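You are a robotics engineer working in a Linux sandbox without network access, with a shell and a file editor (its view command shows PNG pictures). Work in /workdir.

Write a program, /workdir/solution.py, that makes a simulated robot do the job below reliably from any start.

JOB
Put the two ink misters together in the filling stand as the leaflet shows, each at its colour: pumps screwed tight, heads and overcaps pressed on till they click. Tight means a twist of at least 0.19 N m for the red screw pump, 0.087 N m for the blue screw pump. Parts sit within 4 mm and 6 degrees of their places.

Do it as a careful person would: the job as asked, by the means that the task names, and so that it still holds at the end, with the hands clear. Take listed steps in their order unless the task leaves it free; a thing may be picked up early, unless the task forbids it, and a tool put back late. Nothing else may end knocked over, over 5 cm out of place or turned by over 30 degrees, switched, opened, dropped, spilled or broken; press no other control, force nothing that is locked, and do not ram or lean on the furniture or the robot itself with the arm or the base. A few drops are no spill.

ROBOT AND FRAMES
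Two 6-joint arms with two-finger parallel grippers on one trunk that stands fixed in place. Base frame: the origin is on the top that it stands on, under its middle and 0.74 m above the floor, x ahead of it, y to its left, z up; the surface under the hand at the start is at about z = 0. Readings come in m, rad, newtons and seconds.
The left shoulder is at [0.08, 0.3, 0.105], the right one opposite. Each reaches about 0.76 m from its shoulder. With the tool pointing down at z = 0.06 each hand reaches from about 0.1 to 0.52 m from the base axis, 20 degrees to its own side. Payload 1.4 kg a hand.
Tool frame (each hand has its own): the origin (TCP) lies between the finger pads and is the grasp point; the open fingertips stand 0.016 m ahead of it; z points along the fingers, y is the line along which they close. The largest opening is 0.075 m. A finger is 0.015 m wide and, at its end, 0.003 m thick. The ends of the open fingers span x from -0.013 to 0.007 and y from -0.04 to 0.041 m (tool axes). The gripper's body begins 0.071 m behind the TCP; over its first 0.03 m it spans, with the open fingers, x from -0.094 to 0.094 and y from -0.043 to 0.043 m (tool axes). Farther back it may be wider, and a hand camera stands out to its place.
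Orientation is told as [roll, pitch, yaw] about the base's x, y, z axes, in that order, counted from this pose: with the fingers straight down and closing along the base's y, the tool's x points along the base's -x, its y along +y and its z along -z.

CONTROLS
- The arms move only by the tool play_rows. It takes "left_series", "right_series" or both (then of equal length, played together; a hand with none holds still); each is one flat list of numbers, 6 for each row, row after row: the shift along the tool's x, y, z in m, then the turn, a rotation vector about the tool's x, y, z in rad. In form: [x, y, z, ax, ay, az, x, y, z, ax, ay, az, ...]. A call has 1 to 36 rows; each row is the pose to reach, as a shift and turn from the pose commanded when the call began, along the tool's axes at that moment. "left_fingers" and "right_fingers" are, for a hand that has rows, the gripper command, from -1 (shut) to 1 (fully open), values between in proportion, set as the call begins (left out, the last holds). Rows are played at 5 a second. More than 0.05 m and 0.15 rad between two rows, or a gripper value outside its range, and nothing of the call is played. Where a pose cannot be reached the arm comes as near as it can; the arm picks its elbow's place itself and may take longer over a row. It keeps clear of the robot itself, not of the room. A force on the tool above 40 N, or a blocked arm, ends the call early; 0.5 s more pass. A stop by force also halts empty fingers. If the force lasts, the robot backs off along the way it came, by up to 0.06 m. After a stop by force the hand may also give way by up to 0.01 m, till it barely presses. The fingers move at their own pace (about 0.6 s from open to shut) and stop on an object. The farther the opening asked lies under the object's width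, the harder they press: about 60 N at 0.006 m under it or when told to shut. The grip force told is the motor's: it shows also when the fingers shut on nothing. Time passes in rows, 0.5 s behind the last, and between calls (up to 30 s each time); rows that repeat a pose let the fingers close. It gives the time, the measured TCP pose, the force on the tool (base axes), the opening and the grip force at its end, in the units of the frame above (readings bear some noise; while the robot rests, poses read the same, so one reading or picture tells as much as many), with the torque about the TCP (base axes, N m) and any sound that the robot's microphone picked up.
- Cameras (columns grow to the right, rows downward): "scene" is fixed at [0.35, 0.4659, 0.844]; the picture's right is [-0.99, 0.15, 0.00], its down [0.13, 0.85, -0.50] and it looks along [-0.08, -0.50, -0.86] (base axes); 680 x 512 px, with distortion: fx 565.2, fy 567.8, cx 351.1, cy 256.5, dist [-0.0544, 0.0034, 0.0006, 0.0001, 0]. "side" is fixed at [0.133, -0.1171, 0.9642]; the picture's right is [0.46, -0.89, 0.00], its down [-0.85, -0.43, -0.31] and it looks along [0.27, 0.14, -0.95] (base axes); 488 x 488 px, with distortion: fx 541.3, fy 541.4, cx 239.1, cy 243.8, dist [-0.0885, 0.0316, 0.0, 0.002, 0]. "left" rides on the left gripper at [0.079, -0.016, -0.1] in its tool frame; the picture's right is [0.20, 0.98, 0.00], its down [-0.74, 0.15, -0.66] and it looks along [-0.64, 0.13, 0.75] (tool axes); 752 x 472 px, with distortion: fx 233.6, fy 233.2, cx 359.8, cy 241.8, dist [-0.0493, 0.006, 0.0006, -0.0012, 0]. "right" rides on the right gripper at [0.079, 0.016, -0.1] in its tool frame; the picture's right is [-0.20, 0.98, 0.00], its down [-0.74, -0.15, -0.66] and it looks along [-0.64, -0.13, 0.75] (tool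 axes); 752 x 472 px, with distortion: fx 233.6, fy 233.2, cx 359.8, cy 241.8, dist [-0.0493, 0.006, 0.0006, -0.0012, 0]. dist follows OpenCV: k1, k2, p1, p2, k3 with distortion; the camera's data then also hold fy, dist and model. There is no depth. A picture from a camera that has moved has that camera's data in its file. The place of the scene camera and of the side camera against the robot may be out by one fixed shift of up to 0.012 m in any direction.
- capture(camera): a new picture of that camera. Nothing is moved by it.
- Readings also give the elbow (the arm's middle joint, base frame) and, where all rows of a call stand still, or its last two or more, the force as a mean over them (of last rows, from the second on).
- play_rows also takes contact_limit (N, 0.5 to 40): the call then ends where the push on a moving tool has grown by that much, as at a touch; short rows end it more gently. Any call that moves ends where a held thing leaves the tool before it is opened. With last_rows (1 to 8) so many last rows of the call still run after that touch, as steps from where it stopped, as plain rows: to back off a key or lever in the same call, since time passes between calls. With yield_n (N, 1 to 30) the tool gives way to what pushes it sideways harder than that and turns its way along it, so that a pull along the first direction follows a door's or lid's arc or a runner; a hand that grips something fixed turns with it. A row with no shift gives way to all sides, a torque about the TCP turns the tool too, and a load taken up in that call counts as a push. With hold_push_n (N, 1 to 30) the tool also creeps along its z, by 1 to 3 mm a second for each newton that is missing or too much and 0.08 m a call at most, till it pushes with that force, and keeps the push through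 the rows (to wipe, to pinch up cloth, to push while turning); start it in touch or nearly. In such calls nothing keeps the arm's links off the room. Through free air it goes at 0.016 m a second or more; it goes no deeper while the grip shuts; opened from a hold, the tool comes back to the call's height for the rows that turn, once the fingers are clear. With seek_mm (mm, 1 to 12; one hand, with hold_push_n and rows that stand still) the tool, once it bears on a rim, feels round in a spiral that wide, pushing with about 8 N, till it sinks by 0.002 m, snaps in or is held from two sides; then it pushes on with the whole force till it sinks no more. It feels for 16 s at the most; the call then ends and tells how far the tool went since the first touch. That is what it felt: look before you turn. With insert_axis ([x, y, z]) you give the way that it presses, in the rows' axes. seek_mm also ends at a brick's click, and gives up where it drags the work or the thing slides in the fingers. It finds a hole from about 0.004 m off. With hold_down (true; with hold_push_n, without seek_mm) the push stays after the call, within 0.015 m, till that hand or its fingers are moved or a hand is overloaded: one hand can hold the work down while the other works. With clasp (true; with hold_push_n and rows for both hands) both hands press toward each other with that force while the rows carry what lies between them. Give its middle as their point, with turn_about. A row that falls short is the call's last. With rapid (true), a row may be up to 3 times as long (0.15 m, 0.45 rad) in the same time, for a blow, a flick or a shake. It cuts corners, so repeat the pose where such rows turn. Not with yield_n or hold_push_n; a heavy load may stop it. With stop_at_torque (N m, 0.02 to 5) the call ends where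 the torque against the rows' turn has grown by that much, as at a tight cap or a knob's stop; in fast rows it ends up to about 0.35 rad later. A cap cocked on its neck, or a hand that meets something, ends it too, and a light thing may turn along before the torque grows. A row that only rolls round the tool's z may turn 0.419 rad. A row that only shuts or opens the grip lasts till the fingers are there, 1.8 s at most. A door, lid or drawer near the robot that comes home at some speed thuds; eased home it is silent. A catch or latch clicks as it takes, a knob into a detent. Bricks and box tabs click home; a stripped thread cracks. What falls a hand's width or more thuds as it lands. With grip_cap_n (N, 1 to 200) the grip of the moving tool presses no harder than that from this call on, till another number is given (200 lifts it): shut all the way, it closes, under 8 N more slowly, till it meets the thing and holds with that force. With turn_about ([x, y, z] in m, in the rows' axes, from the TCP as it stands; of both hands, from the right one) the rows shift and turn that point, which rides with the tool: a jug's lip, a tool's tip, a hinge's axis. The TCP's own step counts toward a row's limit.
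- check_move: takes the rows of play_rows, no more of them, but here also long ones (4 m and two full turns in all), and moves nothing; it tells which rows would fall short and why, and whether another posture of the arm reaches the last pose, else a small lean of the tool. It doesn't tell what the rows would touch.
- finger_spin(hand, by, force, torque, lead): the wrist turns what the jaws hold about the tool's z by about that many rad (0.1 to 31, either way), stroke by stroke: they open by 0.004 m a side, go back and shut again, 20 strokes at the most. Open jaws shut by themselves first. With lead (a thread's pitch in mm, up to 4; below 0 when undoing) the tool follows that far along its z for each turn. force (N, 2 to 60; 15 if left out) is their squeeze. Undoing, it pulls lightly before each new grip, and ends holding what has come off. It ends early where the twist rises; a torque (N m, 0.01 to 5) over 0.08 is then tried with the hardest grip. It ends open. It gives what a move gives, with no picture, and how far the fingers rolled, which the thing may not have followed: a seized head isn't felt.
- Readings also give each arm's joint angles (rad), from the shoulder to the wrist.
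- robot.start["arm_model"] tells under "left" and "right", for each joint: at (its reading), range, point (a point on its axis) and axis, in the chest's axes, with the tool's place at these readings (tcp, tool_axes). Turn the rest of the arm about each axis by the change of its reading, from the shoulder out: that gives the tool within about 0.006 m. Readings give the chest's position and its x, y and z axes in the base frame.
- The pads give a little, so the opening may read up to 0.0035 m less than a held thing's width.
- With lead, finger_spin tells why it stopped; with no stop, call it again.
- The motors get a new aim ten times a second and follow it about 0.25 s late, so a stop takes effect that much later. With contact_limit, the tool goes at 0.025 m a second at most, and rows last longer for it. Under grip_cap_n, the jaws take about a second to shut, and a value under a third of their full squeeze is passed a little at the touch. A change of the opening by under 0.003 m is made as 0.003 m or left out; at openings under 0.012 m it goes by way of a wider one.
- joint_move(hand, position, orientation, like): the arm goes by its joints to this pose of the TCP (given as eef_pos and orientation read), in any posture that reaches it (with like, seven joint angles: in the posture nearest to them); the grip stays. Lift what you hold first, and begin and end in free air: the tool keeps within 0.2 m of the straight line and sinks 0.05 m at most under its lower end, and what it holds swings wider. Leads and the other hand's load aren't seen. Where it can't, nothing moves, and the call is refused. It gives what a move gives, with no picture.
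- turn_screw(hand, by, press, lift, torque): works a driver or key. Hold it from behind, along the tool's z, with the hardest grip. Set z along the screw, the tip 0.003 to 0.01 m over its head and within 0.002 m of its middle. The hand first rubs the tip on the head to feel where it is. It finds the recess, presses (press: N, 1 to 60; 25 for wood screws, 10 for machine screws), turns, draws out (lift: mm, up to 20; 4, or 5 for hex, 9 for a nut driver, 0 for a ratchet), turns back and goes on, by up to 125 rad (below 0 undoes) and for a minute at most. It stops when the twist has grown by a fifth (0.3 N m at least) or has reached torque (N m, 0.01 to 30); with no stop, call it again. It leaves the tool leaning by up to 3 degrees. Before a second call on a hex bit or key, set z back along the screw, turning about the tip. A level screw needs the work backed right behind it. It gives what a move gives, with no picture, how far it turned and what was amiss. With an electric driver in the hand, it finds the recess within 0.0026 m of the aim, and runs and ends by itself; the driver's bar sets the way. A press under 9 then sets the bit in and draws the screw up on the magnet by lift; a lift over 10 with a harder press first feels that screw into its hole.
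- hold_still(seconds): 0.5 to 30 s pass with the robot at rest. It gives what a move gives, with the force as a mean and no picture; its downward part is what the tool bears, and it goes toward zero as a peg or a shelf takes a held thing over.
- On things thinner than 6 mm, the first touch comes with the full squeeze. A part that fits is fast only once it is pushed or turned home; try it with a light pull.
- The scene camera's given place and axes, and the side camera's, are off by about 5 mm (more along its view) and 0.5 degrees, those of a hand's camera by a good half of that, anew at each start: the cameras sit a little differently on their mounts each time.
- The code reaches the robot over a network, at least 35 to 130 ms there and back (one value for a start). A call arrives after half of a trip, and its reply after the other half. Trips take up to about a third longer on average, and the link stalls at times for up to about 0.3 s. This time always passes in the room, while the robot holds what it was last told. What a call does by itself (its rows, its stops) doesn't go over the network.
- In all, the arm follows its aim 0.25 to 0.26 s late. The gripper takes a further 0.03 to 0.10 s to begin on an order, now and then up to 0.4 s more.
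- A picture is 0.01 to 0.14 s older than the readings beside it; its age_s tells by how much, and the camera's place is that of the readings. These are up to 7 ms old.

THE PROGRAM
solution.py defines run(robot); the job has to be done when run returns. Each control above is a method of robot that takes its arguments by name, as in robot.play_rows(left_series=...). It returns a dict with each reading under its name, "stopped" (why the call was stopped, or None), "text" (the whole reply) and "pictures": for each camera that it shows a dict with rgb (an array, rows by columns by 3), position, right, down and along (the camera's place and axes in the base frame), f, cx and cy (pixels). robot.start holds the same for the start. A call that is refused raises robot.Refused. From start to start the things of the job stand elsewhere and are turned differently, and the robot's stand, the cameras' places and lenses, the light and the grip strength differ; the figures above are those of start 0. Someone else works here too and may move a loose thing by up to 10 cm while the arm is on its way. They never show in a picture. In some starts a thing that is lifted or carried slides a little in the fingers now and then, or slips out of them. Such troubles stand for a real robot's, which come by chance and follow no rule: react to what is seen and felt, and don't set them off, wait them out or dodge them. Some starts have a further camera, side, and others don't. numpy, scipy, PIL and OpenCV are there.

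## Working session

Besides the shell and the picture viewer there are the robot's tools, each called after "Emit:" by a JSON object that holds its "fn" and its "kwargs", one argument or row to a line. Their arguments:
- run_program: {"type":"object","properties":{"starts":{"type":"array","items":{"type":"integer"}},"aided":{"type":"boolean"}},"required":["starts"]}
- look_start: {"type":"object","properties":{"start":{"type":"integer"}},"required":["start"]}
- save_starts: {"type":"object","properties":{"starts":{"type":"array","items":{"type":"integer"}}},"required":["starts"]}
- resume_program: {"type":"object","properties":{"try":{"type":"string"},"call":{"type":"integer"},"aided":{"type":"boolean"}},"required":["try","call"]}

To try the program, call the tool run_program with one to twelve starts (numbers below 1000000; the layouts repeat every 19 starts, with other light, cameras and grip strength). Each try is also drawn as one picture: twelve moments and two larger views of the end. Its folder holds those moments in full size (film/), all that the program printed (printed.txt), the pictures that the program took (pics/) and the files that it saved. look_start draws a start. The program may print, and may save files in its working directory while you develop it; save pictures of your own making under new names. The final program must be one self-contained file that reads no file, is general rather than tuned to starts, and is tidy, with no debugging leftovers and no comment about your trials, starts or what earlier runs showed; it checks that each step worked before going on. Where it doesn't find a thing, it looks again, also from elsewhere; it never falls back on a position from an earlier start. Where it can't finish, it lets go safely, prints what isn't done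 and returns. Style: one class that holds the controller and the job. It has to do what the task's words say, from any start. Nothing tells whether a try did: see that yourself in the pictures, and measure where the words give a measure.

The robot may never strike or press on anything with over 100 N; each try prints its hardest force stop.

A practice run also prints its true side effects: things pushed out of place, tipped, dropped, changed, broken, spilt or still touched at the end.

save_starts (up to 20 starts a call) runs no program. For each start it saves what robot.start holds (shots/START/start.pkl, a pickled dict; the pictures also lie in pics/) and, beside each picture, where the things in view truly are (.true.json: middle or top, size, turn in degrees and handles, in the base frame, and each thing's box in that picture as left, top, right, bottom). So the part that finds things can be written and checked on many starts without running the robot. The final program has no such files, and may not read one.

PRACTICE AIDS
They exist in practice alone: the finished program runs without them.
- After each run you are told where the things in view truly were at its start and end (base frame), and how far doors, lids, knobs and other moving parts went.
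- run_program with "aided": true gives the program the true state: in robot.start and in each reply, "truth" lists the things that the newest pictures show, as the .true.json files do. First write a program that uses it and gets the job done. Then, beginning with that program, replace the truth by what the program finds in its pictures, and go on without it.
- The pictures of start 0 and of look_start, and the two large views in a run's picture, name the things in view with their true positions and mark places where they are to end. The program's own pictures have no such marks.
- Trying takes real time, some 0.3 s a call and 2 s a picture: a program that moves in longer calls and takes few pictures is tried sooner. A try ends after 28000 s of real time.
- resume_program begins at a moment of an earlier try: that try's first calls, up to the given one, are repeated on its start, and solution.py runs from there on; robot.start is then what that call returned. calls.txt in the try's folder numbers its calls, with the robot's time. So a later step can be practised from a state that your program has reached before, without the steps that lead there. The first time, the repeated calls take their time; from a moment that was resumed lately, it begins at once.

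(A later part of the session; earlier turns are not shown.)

```bash
cd /workdir && cat src/20_view.py src/30_shapes.py
```

```text
# ---------------------------------------------------------------- pictures

def make_view(picture):
    lens = np.array([[picture["f"], 0, picture["cx"]], [0, picture.get("fy", picture["f"]), picture["cy"]], [0, 0, 1.0]])
    rgb = np.ascontiguousarray(picture["rgb"])
    return Record(rgb=rgb, smooth=blur(rgb, 0.7), t=np.array(picture["position"], float),
                  r=nearest_rotation(np.array([picture["right"], picture["down"], picture["along"]]).T),
                  lens=lens, dist=np.array(picture.get("dist", np.zeros(5)), float))


def to_pixels(view, c):
    z = np.maximum(c[..., 2], 1e-3)
    x, y = c[..., 0] / z, c[..., 1] / z
    k1, k2, p1, p2, k3 = view.dist
    s = np.minimum(x * x + y * y, 4.5)
    gain = 1 + s * (k1 + s * (k2 + s * k3))
    u = x * gain + 2 * p1 * x * y + p2 * (s + 2 * np.minimum(x * x, 4.5))
    v = y * gain + 2 * p2 * x * y + p1 * (s + 2 * np.minimum(y * y, 4.5))
    return np.stack([view.lens[0, 0] * u + view.lens[0, 2], view.lens[1, 1] * v + view.lens[1, 2]], -1)


def project(view, points):
    return to_pixels(view, (points - view.t) @ view.r)


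def rays(view, pixels):
    """Directions of the lines of sight through pixels."""
    pixels = np.asarray(pixels, float).reshape(-1, 1, 2)
    if not len(pixels):
        return np.zeros((0, 3))
    xy = cv2.undistortPointsIter(pixels, view.lens, view.dist, None, None, (3, 30, 1e-6))[:, 0]
    return unit(np.c_[xy, np.ones(len(xy))]) @ view.r.T


def at_height(view, directions, z):
    return view.t + directions * ((z - view.t[2]) / np.minimum(directions[:, 2], -1e-3))[:, None]


def sample(image, pixels):
    """The image's values at sub-pixel places, zero outside."""
    flat = np.clip(pixels.reshape(-1, 2), -9, 9999).astype(np.float32)
    padded = np.vstack([flat, np.zeros((1000 - len(flat) % 1000, 2), np.float32)]).reshape(-1, 1000, 2)
    values = cv2.remap(image, padded, None, cv2.INTER_LINEAR, borderMode=cv2.BORDER_CONSTANT)
    return values.reshape(-1, *image.shape[2:])[:len(flat)].reshape(pixels.shape[:-1] + image.shape[2:])


def blur(image, sigma):
    return cv2.GaussianBlur(image, (0, 0), sigma)


def grow(mask, pixels):
    return cv2.dilate(mask.astype(np.uint8), np.ones((2 * pixels + 1,) * 2, np.uint8)) > 0


# ---------------------------------------------------------------- the board's grid as a gauge

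def grid_lines(view):
    """The strength of thin bright lines on plain grey ground, and where that ground is."""
    rgb = view.rgb.astype(np.float32)
    tone = np.log(blur(rgb, 1.5) + 4)
    grey = np.log(rgb @ np.float32([0.3, 0.5, 0.2]) + 4)
    smooth = blur(grey, 1.5)
    plain = ((np.abs(tone[..., 0] - tone[..., 1] + 0.03) < 0.16) & (np.abs(tone[..., 2] - tone[..., 1] + 0.04) < 0.2)
             & (tone[..., 1] > 3.3) & (np.hypot(cv2.Sobel(smooth, -1, 1, 0), cv2.Sobel(smooth, -1, 0, 1)) < 0.24))
    plain = (~grow(~plain, 4)).astype(np.float32)
    plain[:3], plain[-3:], plain[:, :3], plain[:, -3:] = 0, 0, 0, 0
    return (blur(grey, 0.8) - blur(grey, 2.5)) * plain, plain


def search_grid(view, lines, plain, span, yaw_span):
    """Turns and lifts the view till the lines it sees are evenly spaced, then shifts it onto the nearest ones."""
    noise = np.sqrt(blur(lines ** 2, 15) / np.maximum(blur(plain, 15), 0.05))
    directions = rays(view, np.argwhere((lines > 1.6 * noise) & (plain > 0))[:, ::-1])
    directions = directions[np.linalg.norm(at_height(view, directions, MAT_Z) - view.t, axis=1) < 0.4]
    if len(directions) < 200:
        return 0.0
    directions = directions[::len(directions) // 2000 + 1].astype(np.float32)

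    def waves(tries):
        d = (about(2, tries[:, 2]) @ turn(tries[:, :3] * [1, 1, 0])).astype(np.float32) @ directions.T
        scale = ((MAT_Z - view.t[2]) * (1 + tries[:, 3]) * 2 * np.pi / GRID).astype(np.float32)
        phase = d[:, :2] / np.minimum(d[:, 2:], -1e-3) * scale[:, None, None]
        return np.cos(phase).mean(2) + 1j * np.sin(phase).mean(2)

    def best_of(tries):
        found = np.concatenate([waves(tries[i:i + 200]) for i in range(0, len(tries), 200)])
        k = np.sqrt(np.abs(found)).sum(1).argmax()
        return tries[k], found[k]

    tilts, yaws = (np.arange(-np.ceil(s / 0.025), np.ceil(s / 0.025) + 1) * 0.025 for s in (span, yaw_span))
    best, wave = best_of(np.array(np.meshgrid(tilts, tilts, yaws, [-0.04, 0, 0.04])).reshape(4, -1).T)
    for step in (0.012, 0.012, 0.006, 0.006, 0.003):
        best, wave = best_of(best + np.array(np.meshgrid(*[[-step, 0, step]] * 4)).reshape(4, -1).T)
    view.r = about(2, best[2]) @ turn(best[:3] * [1, 1, 0]) @ view.r
    view.t = view.t + np.r_[wrap(-np.angle(wave) * GRID / 2 / np.pi - view.t[:2], GRID), (view.t[2] - MAT_Z) * best[3]]
    return np.abs(wave).min() * np.sqrt(len(directions))


def fit_grid(view, lines, plain, spread):
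    """Refines the view's pose on the grid's lines. Returns the information matrix, or None if too few are seen."""
    nodes = np.array(np.meshgrid(np.arange(-19, 20), np.arange(-19, 20), [0])).reshape(3, -1).T
    nodes = (nodes + np.round(view.t / GRID) * [1, 1, 0]) * GRID + MAT_Z * UP
    ways = np.repeat(np.eye(3)[:2], len(nodes), 0)
    middles = np.vstack([nodes, nodes]) + ways * GRID / 2
    seen = ((sample(plain, project(view, middles)) > 0.5) & ((middles - view.t) @ view.r[:, 2] > 0.03)
            & (np.linalg.norm(middles - view.t, axis=1) < 0.45))
    middles, ways = middles[seen], ways[seen]
    if len(middles) < 12:
        return None
    t0, r0, stiffness = view.t, view.r, np.linalg.inv(spread)
    for reach in (5, 3, 2):
        along = project(view, middles[:, None] + ways[:, None] * np.linspace(-0.009, 0.009, 19)[:, None])
        length = np.linalg.norm(along[:, -1] - along[:, 0], axis=1)
        normals = unit(along[:, -1] - along[:, 0])[:, ::-1] * [-1, 1]
        offsets = np.arange(-reach - 0.5, reach + 0.51, 0.5)
        probes = along[:, :, None] + normals[:, None, None] * offsets[:, None]
        profile = sample(lines, probes).mean(1)
        k = profile[:, 1:-1].argmax(1) + 1
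        before, peak, after = (profile[np.arange(len(k)), k + i] for i in (-1, 0, 1))
        found = offsets[k] + np.clip((before - after) / np.minimum(before - 2 * peak + after, -1e-9), -2, 2) / 4
        target = (along[:, 9] * normals).sum(1) + found
        good = (peak > 0.003) & (peak >= before) & (peak >= after) & (length > 7)
        good &= sample(plain, probes).mean((1, 2)) > 0.7
        trust = good * np.clip(peak / 0.012, 0, 1) ** 2 * np.clip(length / 20, 0, 1) / 0.35 ** 2
        for _ in range(4):
            c = (middles - view.t) @ view.r
            pixels = to_pixels(view, c)
            miss = target - (pixels * normals).sum(1)
            slope = np.stack([((to_pixels(view, c + 1e-5 * e) - pixels) * normals).sum(1) / 1e-5
                              for e in np.eye(3)], 1) @ view.r.T
            j = np.c_[-slope, np.cross(slope, middles - view.t)]
            weights = trust / (1 + (4 * miss / reach) ** 2) ** 2
            information = j.T @ (j * weights[:, None])
            drift = np.r_[view.t - t0, turn_of(view.r @ r0.T)]
            step = np.linalg.solve(information + stiffness, j.T @ (weights * miss) - stiffness @ drift)
            view.t, view.r = view.t + step[:3], turn(step[3:]) @ view.r
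    if (good & (np.abs(miss) < 0.6)).sum() < max(12, 0.62 * good.sum()):
        view.t, view.r = t0, r0
        return None
    return information


def camera_pose(arm, shot):
    """Where a hand's camera truly is for the joint readings of a shot, and how that depends on the arm's errors."""
    e = arm.errors
    p, r, points, axes = true_chain(arm, shot.q, shot.play)
    t = p + apply(r, shot.mount_t + e[30:33])
    joints = jacobian(t, points, axes)
    j = np.zeros(np.shape(t)[:-1] + (6, 36))
    j[..., :6] = np.eye(6)
    j[..., :3, 3:6] = -np.cross(np.eye(3), (t - e[:3])[..., None, :])
    for k, factor in enumerate((np.ones(6), gravity_torques(arm, shot.q), shot.play, shot.q - arm.at)):
        j[..., 6 * k + 6:6 * k + 12] = joints * factor[..., None, :]
    j[..., :3, 30:33] = j[..., 3:, 33:] = r
    return t, r @ turn(e[33:]) @ shot.mount_r, j


def calibrate(arm, rounds=3):
    """Fits the arm's errors to all its shots. The frame of the job is that of the board's grid."""
    shots = Record(**{key: np.array([vars(shot)[key] for shot in arm.shots]) for key in vars(arm.shots[0])})
    weights = np.linalg.inv(np.linalg.inv(shots.information + np.eye(6)) + POSE_NOISE)
    for _ in range(rounds):
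        t, r, j = camera_pose(arm, shots)
        miss = np.c_[shots.t - t, turn_of(shots.r @ inverse(r))]
        trust = weights / (1 + (miss * apply(weights, miss)).sum(1) / 40)[:, None, None]
        arm.spread = np.linalg.inv((inverse(j) @ trust @ j).sum(0) + np.diag(ERROR_SPREAD ** -2))
        arm.errors = arm.errors + arm.spread @ (apply(inverse(j) @ trust, miss).sum(0)
                                                - (arm.errors - ERROR_MEAN) / ERROR_SPREAD ** 2)


def gauge(view, spread):
    """Sets the view's pose by the grid, given its covariance. Returns the information matrix, or None."""
    t, r, doubt = view.t, view.r, np.sqrt(np.diag(spread))
    lines, plain = grid_lines(view)
    information = fit_grid(view, lines, plain, spread) if doubt[:3].max() < 0.003 else None
    if information is None and search_grid(view, lines, plain, 2.5 * doubt[3:5].max(), min(2.5 * doubt[5], 0.78)) > 6:
        information = fit_grid(view, lines, plain, spread + 25 * POSE_NOISE)
    if information is not None:
        miss = np.r_[view.t - t, turn_of(view.r @ r.T)]
        if miss @ np.linalg.solve(spread + np.linalg.inv(information + np.eye(6)), miss) < 40:
            return information
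    view.t, view.r = t, r
    return None


# ---------------------------------------------------------------- shapes (given in mm)

def convex(points, tint=None, edged=None):
    points = np.asarray(points, float) / 1000
    hull, centre = ConvexHull(points), (points.min(0) + points.max(0)) / 2
    return Record(points=points, planes=np.unique(hull.equations.round(7), axis=0), centre=centre, tint=tint,
                  radius=np.linalg.norm(points - centre, axis=1).max(), girth=np.sqrt(hull.area / 4 / np.pi),
                  edged=bool(tint) if edged is None else edged)


def lathe(tint, *profile, x=0, edged=None):
    angles = np.arange(24) * np.pi / 12
    return convex([(x + r * np.cos(a), r * np.sin(a), h) for h, r in profile for a in angles], tint, edged)


def block(tint, xs, ys, zs):
    return convex([(x, y, z) for x in xs for y in ys for z in zs], tint)


def finger(*sections):
    """A piece of a finger from sections of (z, far edge, thickness); its pad is the plane y = 0."""
    return convex([(x, y, z) for z, far, thick in sections for x in (7, far) for y in (0, thick)])


SHAPES = {
    "bottle": [lathe("ink", (0, 17), (30, 17), edged=False), lathe(None, (30, 17.1), (57.5, 17.1), edged=True),
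               lathe("ink", (57.5, 17), (67, 17), (70, 15.8), (74, 10)), lathe("ink", (74, 9.7), (86, 9.7))],
    "pump": [lathe("ink", (0.3, 13.5), (13.5, 13.5)), lathe("ink", (13.5, 9.5), (21.5, 9.5)),
             lathe(None, (21.5, 4), (30, 2)), lathe(None, (-63, 2), (0, 4))],
    "head": [lathe("ink", (0.4, 7.2), (11, 7.2), (13.4, 6.6))],
    "cap": [lathe("ink", (0, 12.4), (1, 12.8), (29.6, 12.8), (30.8, 12))],
    "stand": [block("wood", (-85, 85), (-40, 40), (4.3, 30)), block("red", (-63, -27), (-35, -19), (30, 30.5)),
              block("blue", (27, 63), (-35, -19), (30, 30.5))],
    "rack": [block(None, (-75, 75), (-35, 35), (0, 6)), block(None, (-75, 75), (-20, 20), (68, 74)),
             block(None, (-75, -67), (-20, 20), (6, 68)), block(None, (67, 75), (-20, 20), (6, 68))],
    "board": [block(None, (-170, 170), (-420, 420), (0, 8)),
              convex([(x, y, z) for x, z in ((172, 0), (365, 265), (600, 265), (600, 0)) for y in (-900, 900)])],
    "table": [block(None, (-300, 900), (-900, 900), (-90, 0)), lathe(None, (0, 60), (900, 60))],
    "base": [lathe(None, (0, 60), (150, 60))],
    "finger": [finger((16, -7, 3), (0, -20, 8), (-20, -42, 16), (-40, -62, 28)),
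               finger((-40, -62, 28), (-55, -94, 38), (-70, -94, 38))],
    "hand": [block(None, (-94, 7), (-45, 45), (-93, -66)), lathe(None, (-190, 31), (-93, 31), x=-44),
             block(None, (-15, 80), (-22, 22), (-128, -112)), block(None, (82, 100), (-32, 32), (-135, -101))],
}
# How a thing can rest: the tilt of its axis, the height of its origin, and how many turns about the vertical to try.
RESTS = {"bottle": ((0, 0, 1), (np.pi / 2, 0.017, 16)), "pump": ((0, 0, 1), (1.45, 0.0135, 12)),
         "head": ((0, 0, 1), (np.pi / 2, 0.007, 5)), "cap": ((0, 0, 1), (np.pi / 2, 0.013, 5)), "stand": ((0, 0, 60),)}
FINGER_SIDES = (np.eye(3), np.diag([1.0, -1.0, 1.0]))


def make_thing(kind, colour=None, t=None, r=np.eye(3)):
    """missed is the number of the view from which on its place is unknown; facing tells that its ends are told apart."""
    return Record(kind=kind, colour=colour, pieces=SHAPES[kind], t=t, r=r, missed=None, seated=False,
                  facing=kind not in ("head", "cap"))


def moved(thing, t, r):
    return Record(**{**vars(thing), "t": t, "r": r})


def carried(held, p, r):
    """Where a held part is when the tool has this pose."""
    return moved(held.thing, p + r @ held.t, r @ held.r)


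def gripper_things(p, r, opening):
    return [make_thing("hand", None, p, r)] + [make_thing("finger", None, p + r @ side[1] * opening / 2, r @ side)
                                               for side in FINGER_SIDES]


def mount(view, arm):
    """Notes in a view the pose of the tool that carries its camera, and the gripper that hides a part of it."""
    r = view.r @ (turn(arm.errors[33:]) @ view.shot.mount_r).T
    view.tool = view.t - r @ (view.shot.mount_t + arm.errors[30:33]), r
    view.gripper = gripper_things(*view.tool, view.opening)


def centre_in_fingers(held):
    """The shutting pads bring a part to the middle, with its axis along them or square to them."""
    axis, size = held.r[:, 2], PARTS[held.thing.kind]
    by_ends = abs(axis[1]) > 0.7
    wanted = unit(axis * ([0, 1, 0] if by_ends else [1, 0, 1]))
    pivot = (size.length / 2 if by_ends else size.height) * UP
    middle = (held.t + held.r @ pivot) * [1, 0, 1]
    held.r = turn(np.cross(axis, wanted)) @ held.r
    held.t = middle - held.r @ pivot


def name_of(thing):
    return f"{thing.colour} {thing.kind}" if thing.colour else thing.kind


def middle_of(thing):
    return thing.t + thing.r @ np.mean([piece.centre for piece in thing.pieces if piece.edged], 0)


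def tint_of(thing, piece):
    return thing.colour if piece.tint == "ink" else piece.tint


def cast(things, origin, directions):
    """For each line of sight: how far it runs, and the piece and the tint that it meets."""
    depth = np.full(len(directions), np.inf)
    pieces, tints = np.zeros(len(directions), int), np.full(len(directions), "", "U4")
    for thing in things:
        o, d = (origin - thing.t) @ thing.r, directions @ thing.r
        for piece in thing.pieces:
            way = piece.centre - o
            near = np.flatnonzero(way @ way - np.maximum(d @ way, 0) ** 2 < piece.radius ** 2)
            if len(near):
                rate = d[near] @ piece.planes[:, :3].T
                reach = -(piece.planes @ np.r_[o, 1]) / np.where(np.abs(rate) < 1e-9, 1e-9, rate)
                enter = np.where(rate < 0, reach, 0).max(1)
                hit = (enter < np.minimum(np.where(rate >= 0, reach, 9).min(1), depth[near])) & (enter > 0)
                near = near[hit]
                depth[near], pieces[near], tints[near] = enter[hit], id(piece), tint_of(thing, piece) or ""
    return Record(depths=depth, pieces=pieces, tints=tints)


def clearance(things, points, enough=0.03):
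    """How far (at least) each point is from the things, up to enough."""
    flat = points.reshape(-1, 3)
    gaps = np.full(len(flat), enough)
    for thing in things:
        corners = np.vstack([piece.points for piece in thing.pieces]) @ thing.r.T + thing.t
        near = np.flatnonzero(((flat > corners.min(0) - enough) & (flat < corners.max(0) + enough)).all(1))
        local = (flat[near] - thing.t) @ thing.r
        for piece in thing.pieces:
            close = ((local > piece.points.min(0) - enough) & (local < piece.points.max(0) + enough)).all(1)
            gap = (local[close] @ piece.planes[:, :3].T + piece.planes[:, 3]).max(1)
            gaps[near[close]] = np.minimum(gaps[near[close]], gap)
    return gaps.reshape(points.shape[:-1])
```

```bash
cd /workdir && cat src/40_seeing.py
```

```text
# ---------------------------------------------------------------- finding things by their outlines

TINTS = {"red": np.float32([0.55, -1, 0.45]), "blue": np.float32([0, -1, 1]), "wood": np.float32([0.35, 0.3, -0.65])}
EDGE_BIAS = 0.3


def tinge(rgb, tint):
    """How strongly colours show a tint; above 0.2 they are of it."""
    return rgb @ TINTS[tint] / (rgb.mean(-1) + 12)


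def outline(view, thing, others):
    """Points on the thing's visible colour edges (in its own frame), with their tints and outward normals."""
    eye, found = (view.t - thing.t) @ thing.r, []
    for piece in thing.pieces:
        c = (piece.points - eye) @ thing.r.T @ view.r
        if not piece.edged or c[:, 2].min() < 0.015:
            continue
        flat = c[:, :2] / c[:, 2:] * view.lens[0, 0]
        ring = cv2.convexHull(flat.astype(np.float32), returnPoints=False)[:, 0]
        ring = np.r_[ring, ring[0]]
        sides = np.diff(flat[ring], axis=0)
        marks = np.r_[0, np.cumsum(np.linalg.norm(sides, axis=1))]
        wanted = np.arange(0.5, marks[-1], max(2.0, marks[-1] / 60))
        points = np.stack([np.interp(wanted, marks, piece.points[ring, i]) for i in range(3)], 1)
        outward = unit(sides[np.searchsorted(marks, wanted) - 1])[:, ::-1] * [1, -1]
        found.append((points, outward, np.full(len(points), id(piece))))
    if not found:
        return None
    points, outward, pieces = map(np.concatenate, zip(*found))
    c = (points - eye) @ thing.r.T @ view.r
    pixels, pixel = to_pixels(view, c), np.c_[outward, 0 * c[:, 0]] * c[:, 2:] / view.lens[0, 0]
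    good = ((pixels > 6) & (pixels < np.array(view.rgb.shape[1::-1]) - 7)).all(1) & (np.abs(c[:, 0]) < 2 * c[:, 2])
    if good.sum() < 6:
        return None
    inner, outer = (cast([thing] + others + view.gripper, view.t, unit(c + k * pixel) @ view.r.T) for k in (-1, 3))
    white = inner.tints == ""
    good &= (inner.pieces == pieces) & (outer.depths > np.linalg.norm(c, axis=1) - 0.012)
    good &= np.where(white, outer.tints == thing.colour, outer.tints != inner.tints)
    normals = unit(to_pixels(view, c + pixel[:, [1, 0, 2]] * [1, -1, 0]) - pixels)[:, ::-1] * [-1, 1]
    normals[white] *= -1
    tints = np.where(white, outer.tints, inner.tints)
    return Record(view=view, points=points[good], normals=normals[good], tints=tints[good]) if good.sum() >= 6 else None


def find_edges(edge, pixels, reach):
    """How far along each normal (pixels) the tint ends; NaN where it doesn't."""
    offsets = np.arange(-reach - 2.5, reach + 2.6, 0.5)
    rgb = sample(edge.view.smooth, pixels[:, None] + edge.normals[:, None] * offsets[:, None]).astype(np.float32)
    signal = np.einsum("nkc,nc->nk", rgb, np.array([TINTS[tint] for tint in edge.tints]))
    share = signal / (rgb.mean(-1) + 12)
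    drop = signal[:, 3:-7] + signal[:, 4:-6] - signal[:, 6:-4] - signal[:, 7:-3]
    crossing = (share[:, 1:-9] > 0.2) & (share[:, 9:-1] < 0.55 * share[:, 1:-9])
    k = (drop * crossing / (1 + (offsets[5:-5] / reach) ** 2)).argmax(1)
    near = np.clip(k[:, None] + np.arange(-3, 4), 0, drop.shape[1] - 1)
    weights = np.take_along_axis(drop, near, 1)
    weights = np.maximum(weights - 0.5 * weights.max(1, keepdims=True), 1e-9)
    return np.where(crossing.any(1), (offsets[5:-5][near] * weights).sum(1) / weights.sum(1) + EDGE_BIAS, np.nan)


def fit_thing(thing, views, others, doubt, reaches=(5, 3, 2)):
    """A copy of the thing with its outline drawn onto the edges in the views. doubt is the covariance of its pose;
    the copy's support is the share of the expected edges that were found."""
    fit, stiffness, misses = Record(**vars(thing)), np.linalg.inv(doubt), []
    for k, reach in enumerate(reaches):
        if k % 2 == 0:
            edges = [edge for edge in (outline(view, fit, others) for view in views) if edge]
        for edge in edges:
            pixels = project(edge.view, edge.points @ fit.r.T + fit.t)
            edge.target = (pixels * edge.normals).sum(1) + find_edges(edge, pixels, reach)
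        for _ in range(2):
            information, pull = stiffness.copy(), -stiffness @ np.r_[fit.t - thing.t, turn_of(fit.r @ thing.r.T)]
            misses = []
            for edge in edges:
                view, lever = edge.view, edge.points @ fit.r.T
                along = (project(view, lever + fit.t + 1e-5 * np.eye(4, 3)[:, None]) * edge.normals).sum(-1)
                slope, miss = (along[:3] - along[3]).T / 1e-5, np.nan_to_num(edge.target - along[3], nan=99)
                j = np.c_[slope, np.cross(lever, slope), edge.normals, np.ones(len(miss))]
                weights = (1 + (1.5 * miss / reach) ** 2) ** -2
                h, g = j.T @ (j * weights[:, None]), j.T @ (weights * miss)
                own = np.linalg.inv(h[6:, 6:] + np.diag([view.slack ** -2 if views[1:] else 10.0] * 2 + [10.0]))
                information += h[:6, :6] - h[:6, 6:] @ own @ h[6:, :6]
                pull += g[:6] - h[:6, 6:] @ own @ g[6:]
                misses += list(miss - j[:, 6:] @ own @ g[6:] / 2)
            step = np.linalg.solve(information, pull)
            fit.t, fit.r = fit.t + step[:3], turn(step[3:]) @ fit.r
    fit.expected, fit.sightings = len(misses), len(edges)
    fit.support = np.exp(-np.square(misses) / 2).sum() / (len(misses) + 4)
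    return fit


def resting_doubt(thing, shift=0.006):
    """The covariance of a resting thing's pose."""
    sink, tilt = (0.0005, 0.03) if thing.kind == "pump" else (0.00005, 0.002 if thing.seated else 0.0005)
    upright = abs(thing.r[2, 2]) > 0.7 and thing.kind != "stand"
    return np.diag([shift, shift, sink, tilt, tilt, 0.01 if upright else 20 * shift]) ** 2


def pivoted(doubt, lever):
    """A pose's covariance, from that of a point that lies by lever away from its origin."""
    shift = np.eye(6)
    shift[:3, 3:] = np.cross(np.eye(3), lever)
    return shift @ doubt @ shift.T


def blobs(views, tint, known):
    """The patches of a tint that the known things don't explain, as (eye, directions, angular radii) of each view."""
    found = []
    for view in views:
        mask = tinge(view.smooth.astype(np.float32), tint) > 0.2
        explained = np.zeros_like(mask)
        explained[mask] = cast(known + view.gripper, view.t, rays(view, np.argwhere(mask)[:, ::-1])).tints == tint
        _, _, stats, centres = cv2.connectedComponentsWithStats((mask & ~grow(explained, 2)).astype(np.uint8))
        big = np.flatnonzero(stats[1:, 4] >= 12) + 1
        directions = rays(view, centres[big])
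        sizes = np.sqrt(stats[big, 4] / np.pi * (directions @ view.r[:, 2]) ** 3) / view.lens[0, 0]
        found += [(view.t, directions, sizes)] * bool(len(big))
    return found


def guesses(thing, views, known):
    """The resting poses of the thing that most views agree on."""
    pieces = [piece for piece in thing.pieces if piece.tint in ("ink", "red", "blue")]
    seen = {tint: blobs(views, tint, known) for tint in {tint_of(thing, piece) for piece in pieces}}
    for tilt, height, turns in RESTS[thing.kind]:
        hangs = thing.kind == "pump" and not tilt
        floors = [RACK_Z] if hangs else [MAT_Z] if thing.kind == "stand" else [0, MAT_Z, 0.014, STAND_Z, RACK_Z]
        ts, rs, feet = [np.zeros((0, 3))], [], []
        for r, piece, floor in product(about(2, np.arange(turns) * 2 * np.pi / turns) @ about(1, tilt), pieces[:2], floors):
            for eye, directions, _ in seen[tint_of(thing, piece)]:
                rise = floor + height + r[2] @ piece.centre - eye[2]
                ts.append(eye + directions * rise / np.minimum(directions[:, 2:], -1e-3) - r @ piece.centre)
                rs += [r] * len(directions)
                feet += [MAT_Z if hangs else floor] * len(directions)
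        ts, rs = np.concatenate(ts), np.reshape(rs, (-1, 3, 3))
        middles = ts + rs @ pieces[0].centre
        good = (clearance(known, np.c_[middles[:, :2], np.array(feet) - 0.001], 0.001) < 0)
        good &= (clearance(known, middles, 0.001) > 0) & (np.abs(middles[:, :2] - [0.35, 0]) < [0.3, 0.62]).all(1)
        ts, rs = ts[good], rs[good]
        votes = np.zeros(len(ts))
        for piece in pieces:
            for eye, directions, sizes in seen[tint_of(thing, piece)]:
                ways = ts + rs @ piece.centre - eye
                far = np.linalg.norm(ways, axis=1, keepdims=True)
                aside = (far ** 2 - (ways @ directions.T) ** 2) / (0.002 + 0.4 * piece.girth) ** 2
                votes += np.exp(-aside - (np.log(sizes * far / piece.girth + 0.1) / 0.45) ** 2).max(1)
        for _ in range(5 if turns == 1 else 12):
            if not len(votes) or votes.max() < 0.02:
                break
            k = votes.argmax()
            votes[(np.linalg.norm(ts - ts[k], axis=1) < 0.008) & (np.abs(rs - rs[k]).max((1, 2)) < 0.2)] = 0
            yield make_thing(thing.kind, thing.colour, ts[k], rs[k])


def best_views(thing, views, others, count):
    edges = [edge for edge in (outline(view, thing, others) for view in views) if edge]
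    edges.sort(key=lambda edge: -len(edge.points) / np.linalg.norm(edge.view.t - thing.t) / edge.view.slack)
    return [edge.view for edge in edges[:count]]


def search(thing, views, known):
    """The thing at the resting pose whose outline the views show best, or None."""
    fits = []
    for guess in guesses(thing, views, known):
        fit = fit_thing(guess, best_views(guess, views, known, 5), known, resting_doubt(guess), (8, 6, 4, 3))
        if fit.support > 0.35:
            fits.append(fit_thing(fit, best_views(fit, views, known, 8), known, resting_doubt(fit)))
    return max(fits, key=lambda fit: fit.support, default=None)


def find_board(views):
    """The middle of the grey board."""
    xs, ys = np.arange(0, 0.7, 0.004), np.arange(-0.75, 0.75, 0.004)
    cells = np.stack(np.broadcast_arrays(xs[:, None], ys, MAT_Z), -1)
    votes, counts = np.zeros(cells.shape[:2]), np.full(cells.shape[:2], 0.5)
    for view in views:
        pixels = project(view, cells)
        rgb = sample(view.smooth, pixels).astype(np.float32)
        seen = (rgb.max(-1) > 0) & (pixels[..., 1] < view.lens[1, 2]) & ((cells - view.t) @ view.r[:, 2] > 0.05)
        votes += seen * np.where(tinge(rgb, "wood") > 0.12, -1, 1)
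        counts += seen
    i, j = np.unravel_index(cv2.boxFilter(votes / counts, -1, (211, 85), borderType=cv2.BORDER_CONSTANT).argmax(), votes.shape)
    return np.array([xs[i], ys[j], 0])


def hollowness(thing, views, others):
    """Evidence that the foot of a cap or head is its open end: a hollow shows a purer colour than the outer wall."""
    part, evidence = PARTS[thing.kind], 0.0
    angles = np.arange(12) * np.pi / 6
    disc = np.vstack([np.c_[np.cos(angles), np.sin(angles), 0 * angles] * k * part.width for k in (0.08, 0.25)])
    for view, (sign, height) in product(views, ((1, 0), (-1, part.length))):
        eye = (view.t - thing.t) @ thing.r
        wall = unit(eye * [1, 1, 0]) * part.width * 0.48 + np.linspace(0.15, 0.85, 8)[:, None] * part.length * UP
        points = np.vstack([disc + height * UP, wall]) @ thing.r.T + thing.t
        far = np.linalg.norm(points - view.t, axis=1)
        size = sign * (height - eye[2]) / far[0] ** 2 * view.lens[0, 0] * part.width
        rgb = sample(view.smooth, project(view, points)).astype(np.float32)
        if size > 5 and rgb.max(1).min() > 0 and (cast(others + view.gripper, view.t, unit(points - view.t)).depths > far).all():
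            pallor = (rgb.min(1) + 2) / (rgb.max(1) + 2)
            ratio = np.percentile(pallor[:len(disc)], 30) / np.percentile(pallor[len(disc):], 30)
            evidence += sign * np.clip(np.log(0.62 / ratio) / 0.3, -1, 1) * min(size / 15, 1.5) ** 2
    return evidence
```

```bash
cd /workdir && cat src/45_planning.py
```

```text
# ---------------------------------------------------------------- grips and free space

def surface(pieces, spacing):
    """Points spread over the pieces' corners, edges and faces."""
    clouds = []
    for piece in pieces:
        n = int(2 * piece.radius / spacing) + 1
        weights = np.array(sorted(((i, j, n - i - j) for i in range(n + 1) for j in range(n + 1 - i)), key=min)) / n
        points = np.einsum("wk,tkc->wtc", weights, piece.points[ConvexHull(piece.points).simplices]).reshape(-1, 3)
        clouds += [piece.points, points[np.unique(np.round(points / spacing), axis=0, return_index=True)[1]]]
    return np.vstack(clouds)


FINGER_CLOUD = np.vstack([surface(SHAPES["finger"][:1], 0.006), surface(SHAPES["finger"][1:], 0.02)])
HAND_CLOUD = surface(SHAPES["hand"], 0.022)
SPINS = about(2, np.radians(np.arange(0, 360, 10)))
FINGERTIP = np.array([0.004, 0.0, 0.016])


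def margins(arm, q, opening, things, load):
    """The free space (m) round an arm in each posture, less an allowance that grows away from the fingertips."""
    p, r, joints, _ = true_chain(arm, q)
    finger = FINGER_CLOUD + np.reshape(opening, (-1, 1, 1)) * [0, 0.5, 0] + np.zeros((len(q), 1, 1))
    rest = np.vstack([HAND_CLOUD, load]) + np.zeros((len(q), 1, 1))
    cloud = np.concatenate([rest, finger, finger * [1, -1, 1]], 1)
    points = cloud @ inverse(r) + p[:, None]
    gaps = clearance(things, points + 0.0025 * UP) - 0.04 * np.linalg.norm((cloud - FINGERTIP)[..., ::2], axis=-1)
    forearm = joints[:, 2:3] + (joints[:, 3:4] - joints[:, 2:3]) * np.linspace(0.2, 1, 7)[:, None]
    links = clearance(things, np.concatenate([forearm, joints[:, 4:]], 1), 0.08) - 0.045
    upper, body = joints[:, 2:3] - joints[:, 1:2], points[:, :len(HAND_CLOUD)] - joints[:, 1:2]
    nearest = np.clip((body * upper).sum(-1, keepdims=True) / (upper ** 2).sum(-1, keepdims=True), 0, 1) * upper
    return np.concatenate([gaps, links, np.linalg.norm(body - nearest, axis=-1) - 0.045], 1).min(1)


def rate(arm, p, r, opening, lift, things, load=np.zeros((0, 3))):
    """Joint angles for tool poses, and their worth (about 1 at best, below 0.25 useless): room in the joints and
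    round the hand, on the way down from lift above."""
    shape = r.shape[:-2]
    p, r = np.broadcast_to(p, shape + (3,)).reshape(-1, 3), r.reshape(-1, 3, 3)
    opening = np.broadcast_to(opening, shape).ravel()
    q, room, space = np.zeros((2, len(p), 6)), np.full(len(p), -1.0), np.full(len(p), 0.03)
    k = np.flatnonzero((r[:, 2, 2] < -0.12) & (np.linalg.norm(p - arm.points[1], axis=1) < 0.75))
    if len(k):
        q[:, k], rooms = solve_joints(arm, p[k] + np.array([0, lift])[:, None, None] * UP, r[k])
        room[k] = np.where(np.abs(q[0, k] - q[1, k]).max(1) < 1, rooms.min(0), -1)
    for part in (0, 0.25, 0.6, 1) if lift else (0,):
        k = np.flatnonzero((room > 0.05) & (space > 0.002))
        if len(k):
            space[k] = np.minimum(space[k], margins(arm, q[0, k] + (q[1, k] - q[0, k]) * part, opening[k], things, load))
    worth = np.minimum(np.minimum(space / 0.008, room / 0.2), 1)
    worth = np.where(worth > 0.25, worth + 0.1 * np.minimum(space / 0.02, 1) + 0.1 * np.minimum(room / 0.6, 1), 0)
    return q[0].reshape(shape + (6,)), worth.reshape(shape)


def grip_styles(kind):
    """Tool poses on a part, in its frame: from the side at every pitch, and for the small parts by their two ends."""
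    part = PARTS[kind]
    small = kind in ("head", "cap")
    pitches = np.radians(np.arange(-170, 181, 10) if small else np.arange(-80, 81, 10))
    r = np.concatenate([hand_pose(0 * pitches, pitches), about(0, [-np.pi / 2, np.pi / 2][:2 * small]) @ DOWN])
    by_ends = np.arange(len(r)) >= len(pitches)
    return Record(p=np.where(by_ends, part.length / 2, part.height)[:, None] * UP - r[..., 2] * part.depth, r=r,
                  width=np.where(by_ends, part.length, part.width),
                  awkward=np.r_[0.2 * np.abs(pitches - 0.3), [0.2] * 2 * small])


def rate_grips(arm, thing, styles, things):
    """For each style of grip, its best turn about the part's axis: worth, tool pose and the fingers' opening."""
    frames = thing.r @ SPINS
    p, r = thing.t + apply(frames, styles.p[:, None]), frames @ styles.r[:, None]
    rows, best = np.arange(len(p)), None
    for gap, share in ((0.008, 1), (0.004, 0.55)):
        opening = styles.width + 2 * gap
        worth = rate(arm, p, r, opening[:, None], PARTS[thing.kind].lift, things)[1]
        worth = np.minimum(worth, 1.2 * share) * (np.abs(r[..., 2, 1]) < 0.37) * (1 - 0.5 * np.abs(r[..., 2, 1]))
        k = worth.argmax(1)
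        found = Record(worth=worth[rows, k], p=p[rows, k], r=r[rows, k], opening=opening)
        if best is None:
            best = found
        better = found.worth > best.worth
        for key, values in vars(best).items():
            values[better] = vars(found)[key][better]
    return best


def raised(arm, q, z):
    """A posture with the tool lifted to z, leaning outward as far as the wrist needs it."""
    p, r = true_chain(arm, q)[:2]
    if p[2] >= z:
        return q
    outward = unit((p - arm.points[0]) * [1, 1, 0])
    leans = turn(np.cross(outward, UP) * np.arange(0, 1.01, 0.1)[:, None])
    postures, room = solve_joints(arm, np.r_[p[:2], z], leans @ r, np.tile(q, (len(leans), 1)))
    return postures[(room > 0.04).argmax()] if (room > 0.04).any() else None


def spaced(arm, stations, step):
    """Postures along a way through joint stations, the tool at most step (m) and a matching turn apart."""
    blend = np.linspace(0, 1, 11)[1:, None]
    dense = np.vstack([stations[0]] + [a + (b - a) * blend for a, b in zip(stations, stations[1:])])
    p, r = chain(arm, dense)[:2]
    lengths = np.maximum(np.linalg.norm(np.diff(p, axis=0), axis=1) / step,
                         np.linalg.norm(turn_of(r[1:] @ inverse(r[:-1])), axis=1) / min(0.12, 6 * step))
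    marks = np.r_[0, np.cumsum(lengths + 1e-9)]
    wanted = np.linspace(0, marks[-1], int(marks[-1]) + 2)[1:]
    return np.stack([np.interp(wanted, marks, dense[:, i]) for i in range(6)], 1)


def route(arm, start, goal, opening, things, load):
    """Joint stations of a free way, up, across and down, or None."""
    ends = true_chain(arm, np.array([start, goal]))[0]
    at_ends = np.minimum(margins(arm, np.array([start, goal]), opening, things, load), 0.018)
    best, best_spare = None, -0.012
    for detour, z in product((False, True), (0.14, 0.17, 0.2, 0.23, 0.26, 0.3)):
        tops = [raised(arm, q, z) for q in (start, goal)]
        if any(q is None for q in tops):
            continue
        middle = [(tops[0] + tops[1]) / 2 + [0, -0.25, 0, 0, 0, 0]] * detour
        stations = np.array([start, tops[0], *middle, tops[1], goal])
        way = spaced(arm, stations, 0.012)
        away = np.linalg.norm(true_chain(arm, way)[0][:, None] - ends, axis=-1)
        needed = np.minimum((at_ends + 0.1 * away).min(1), 0.018) - 0.002
        spare = (margins(arm, way, opening, things, load) - needed).min()
        if spare > best_spare and ((way > arm.limits[:, 0]) & (way < arm.limits[:, 1])).all():
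            best, best_spare = stations, spare
        if best_spare >= 0:
            break
    return best
```

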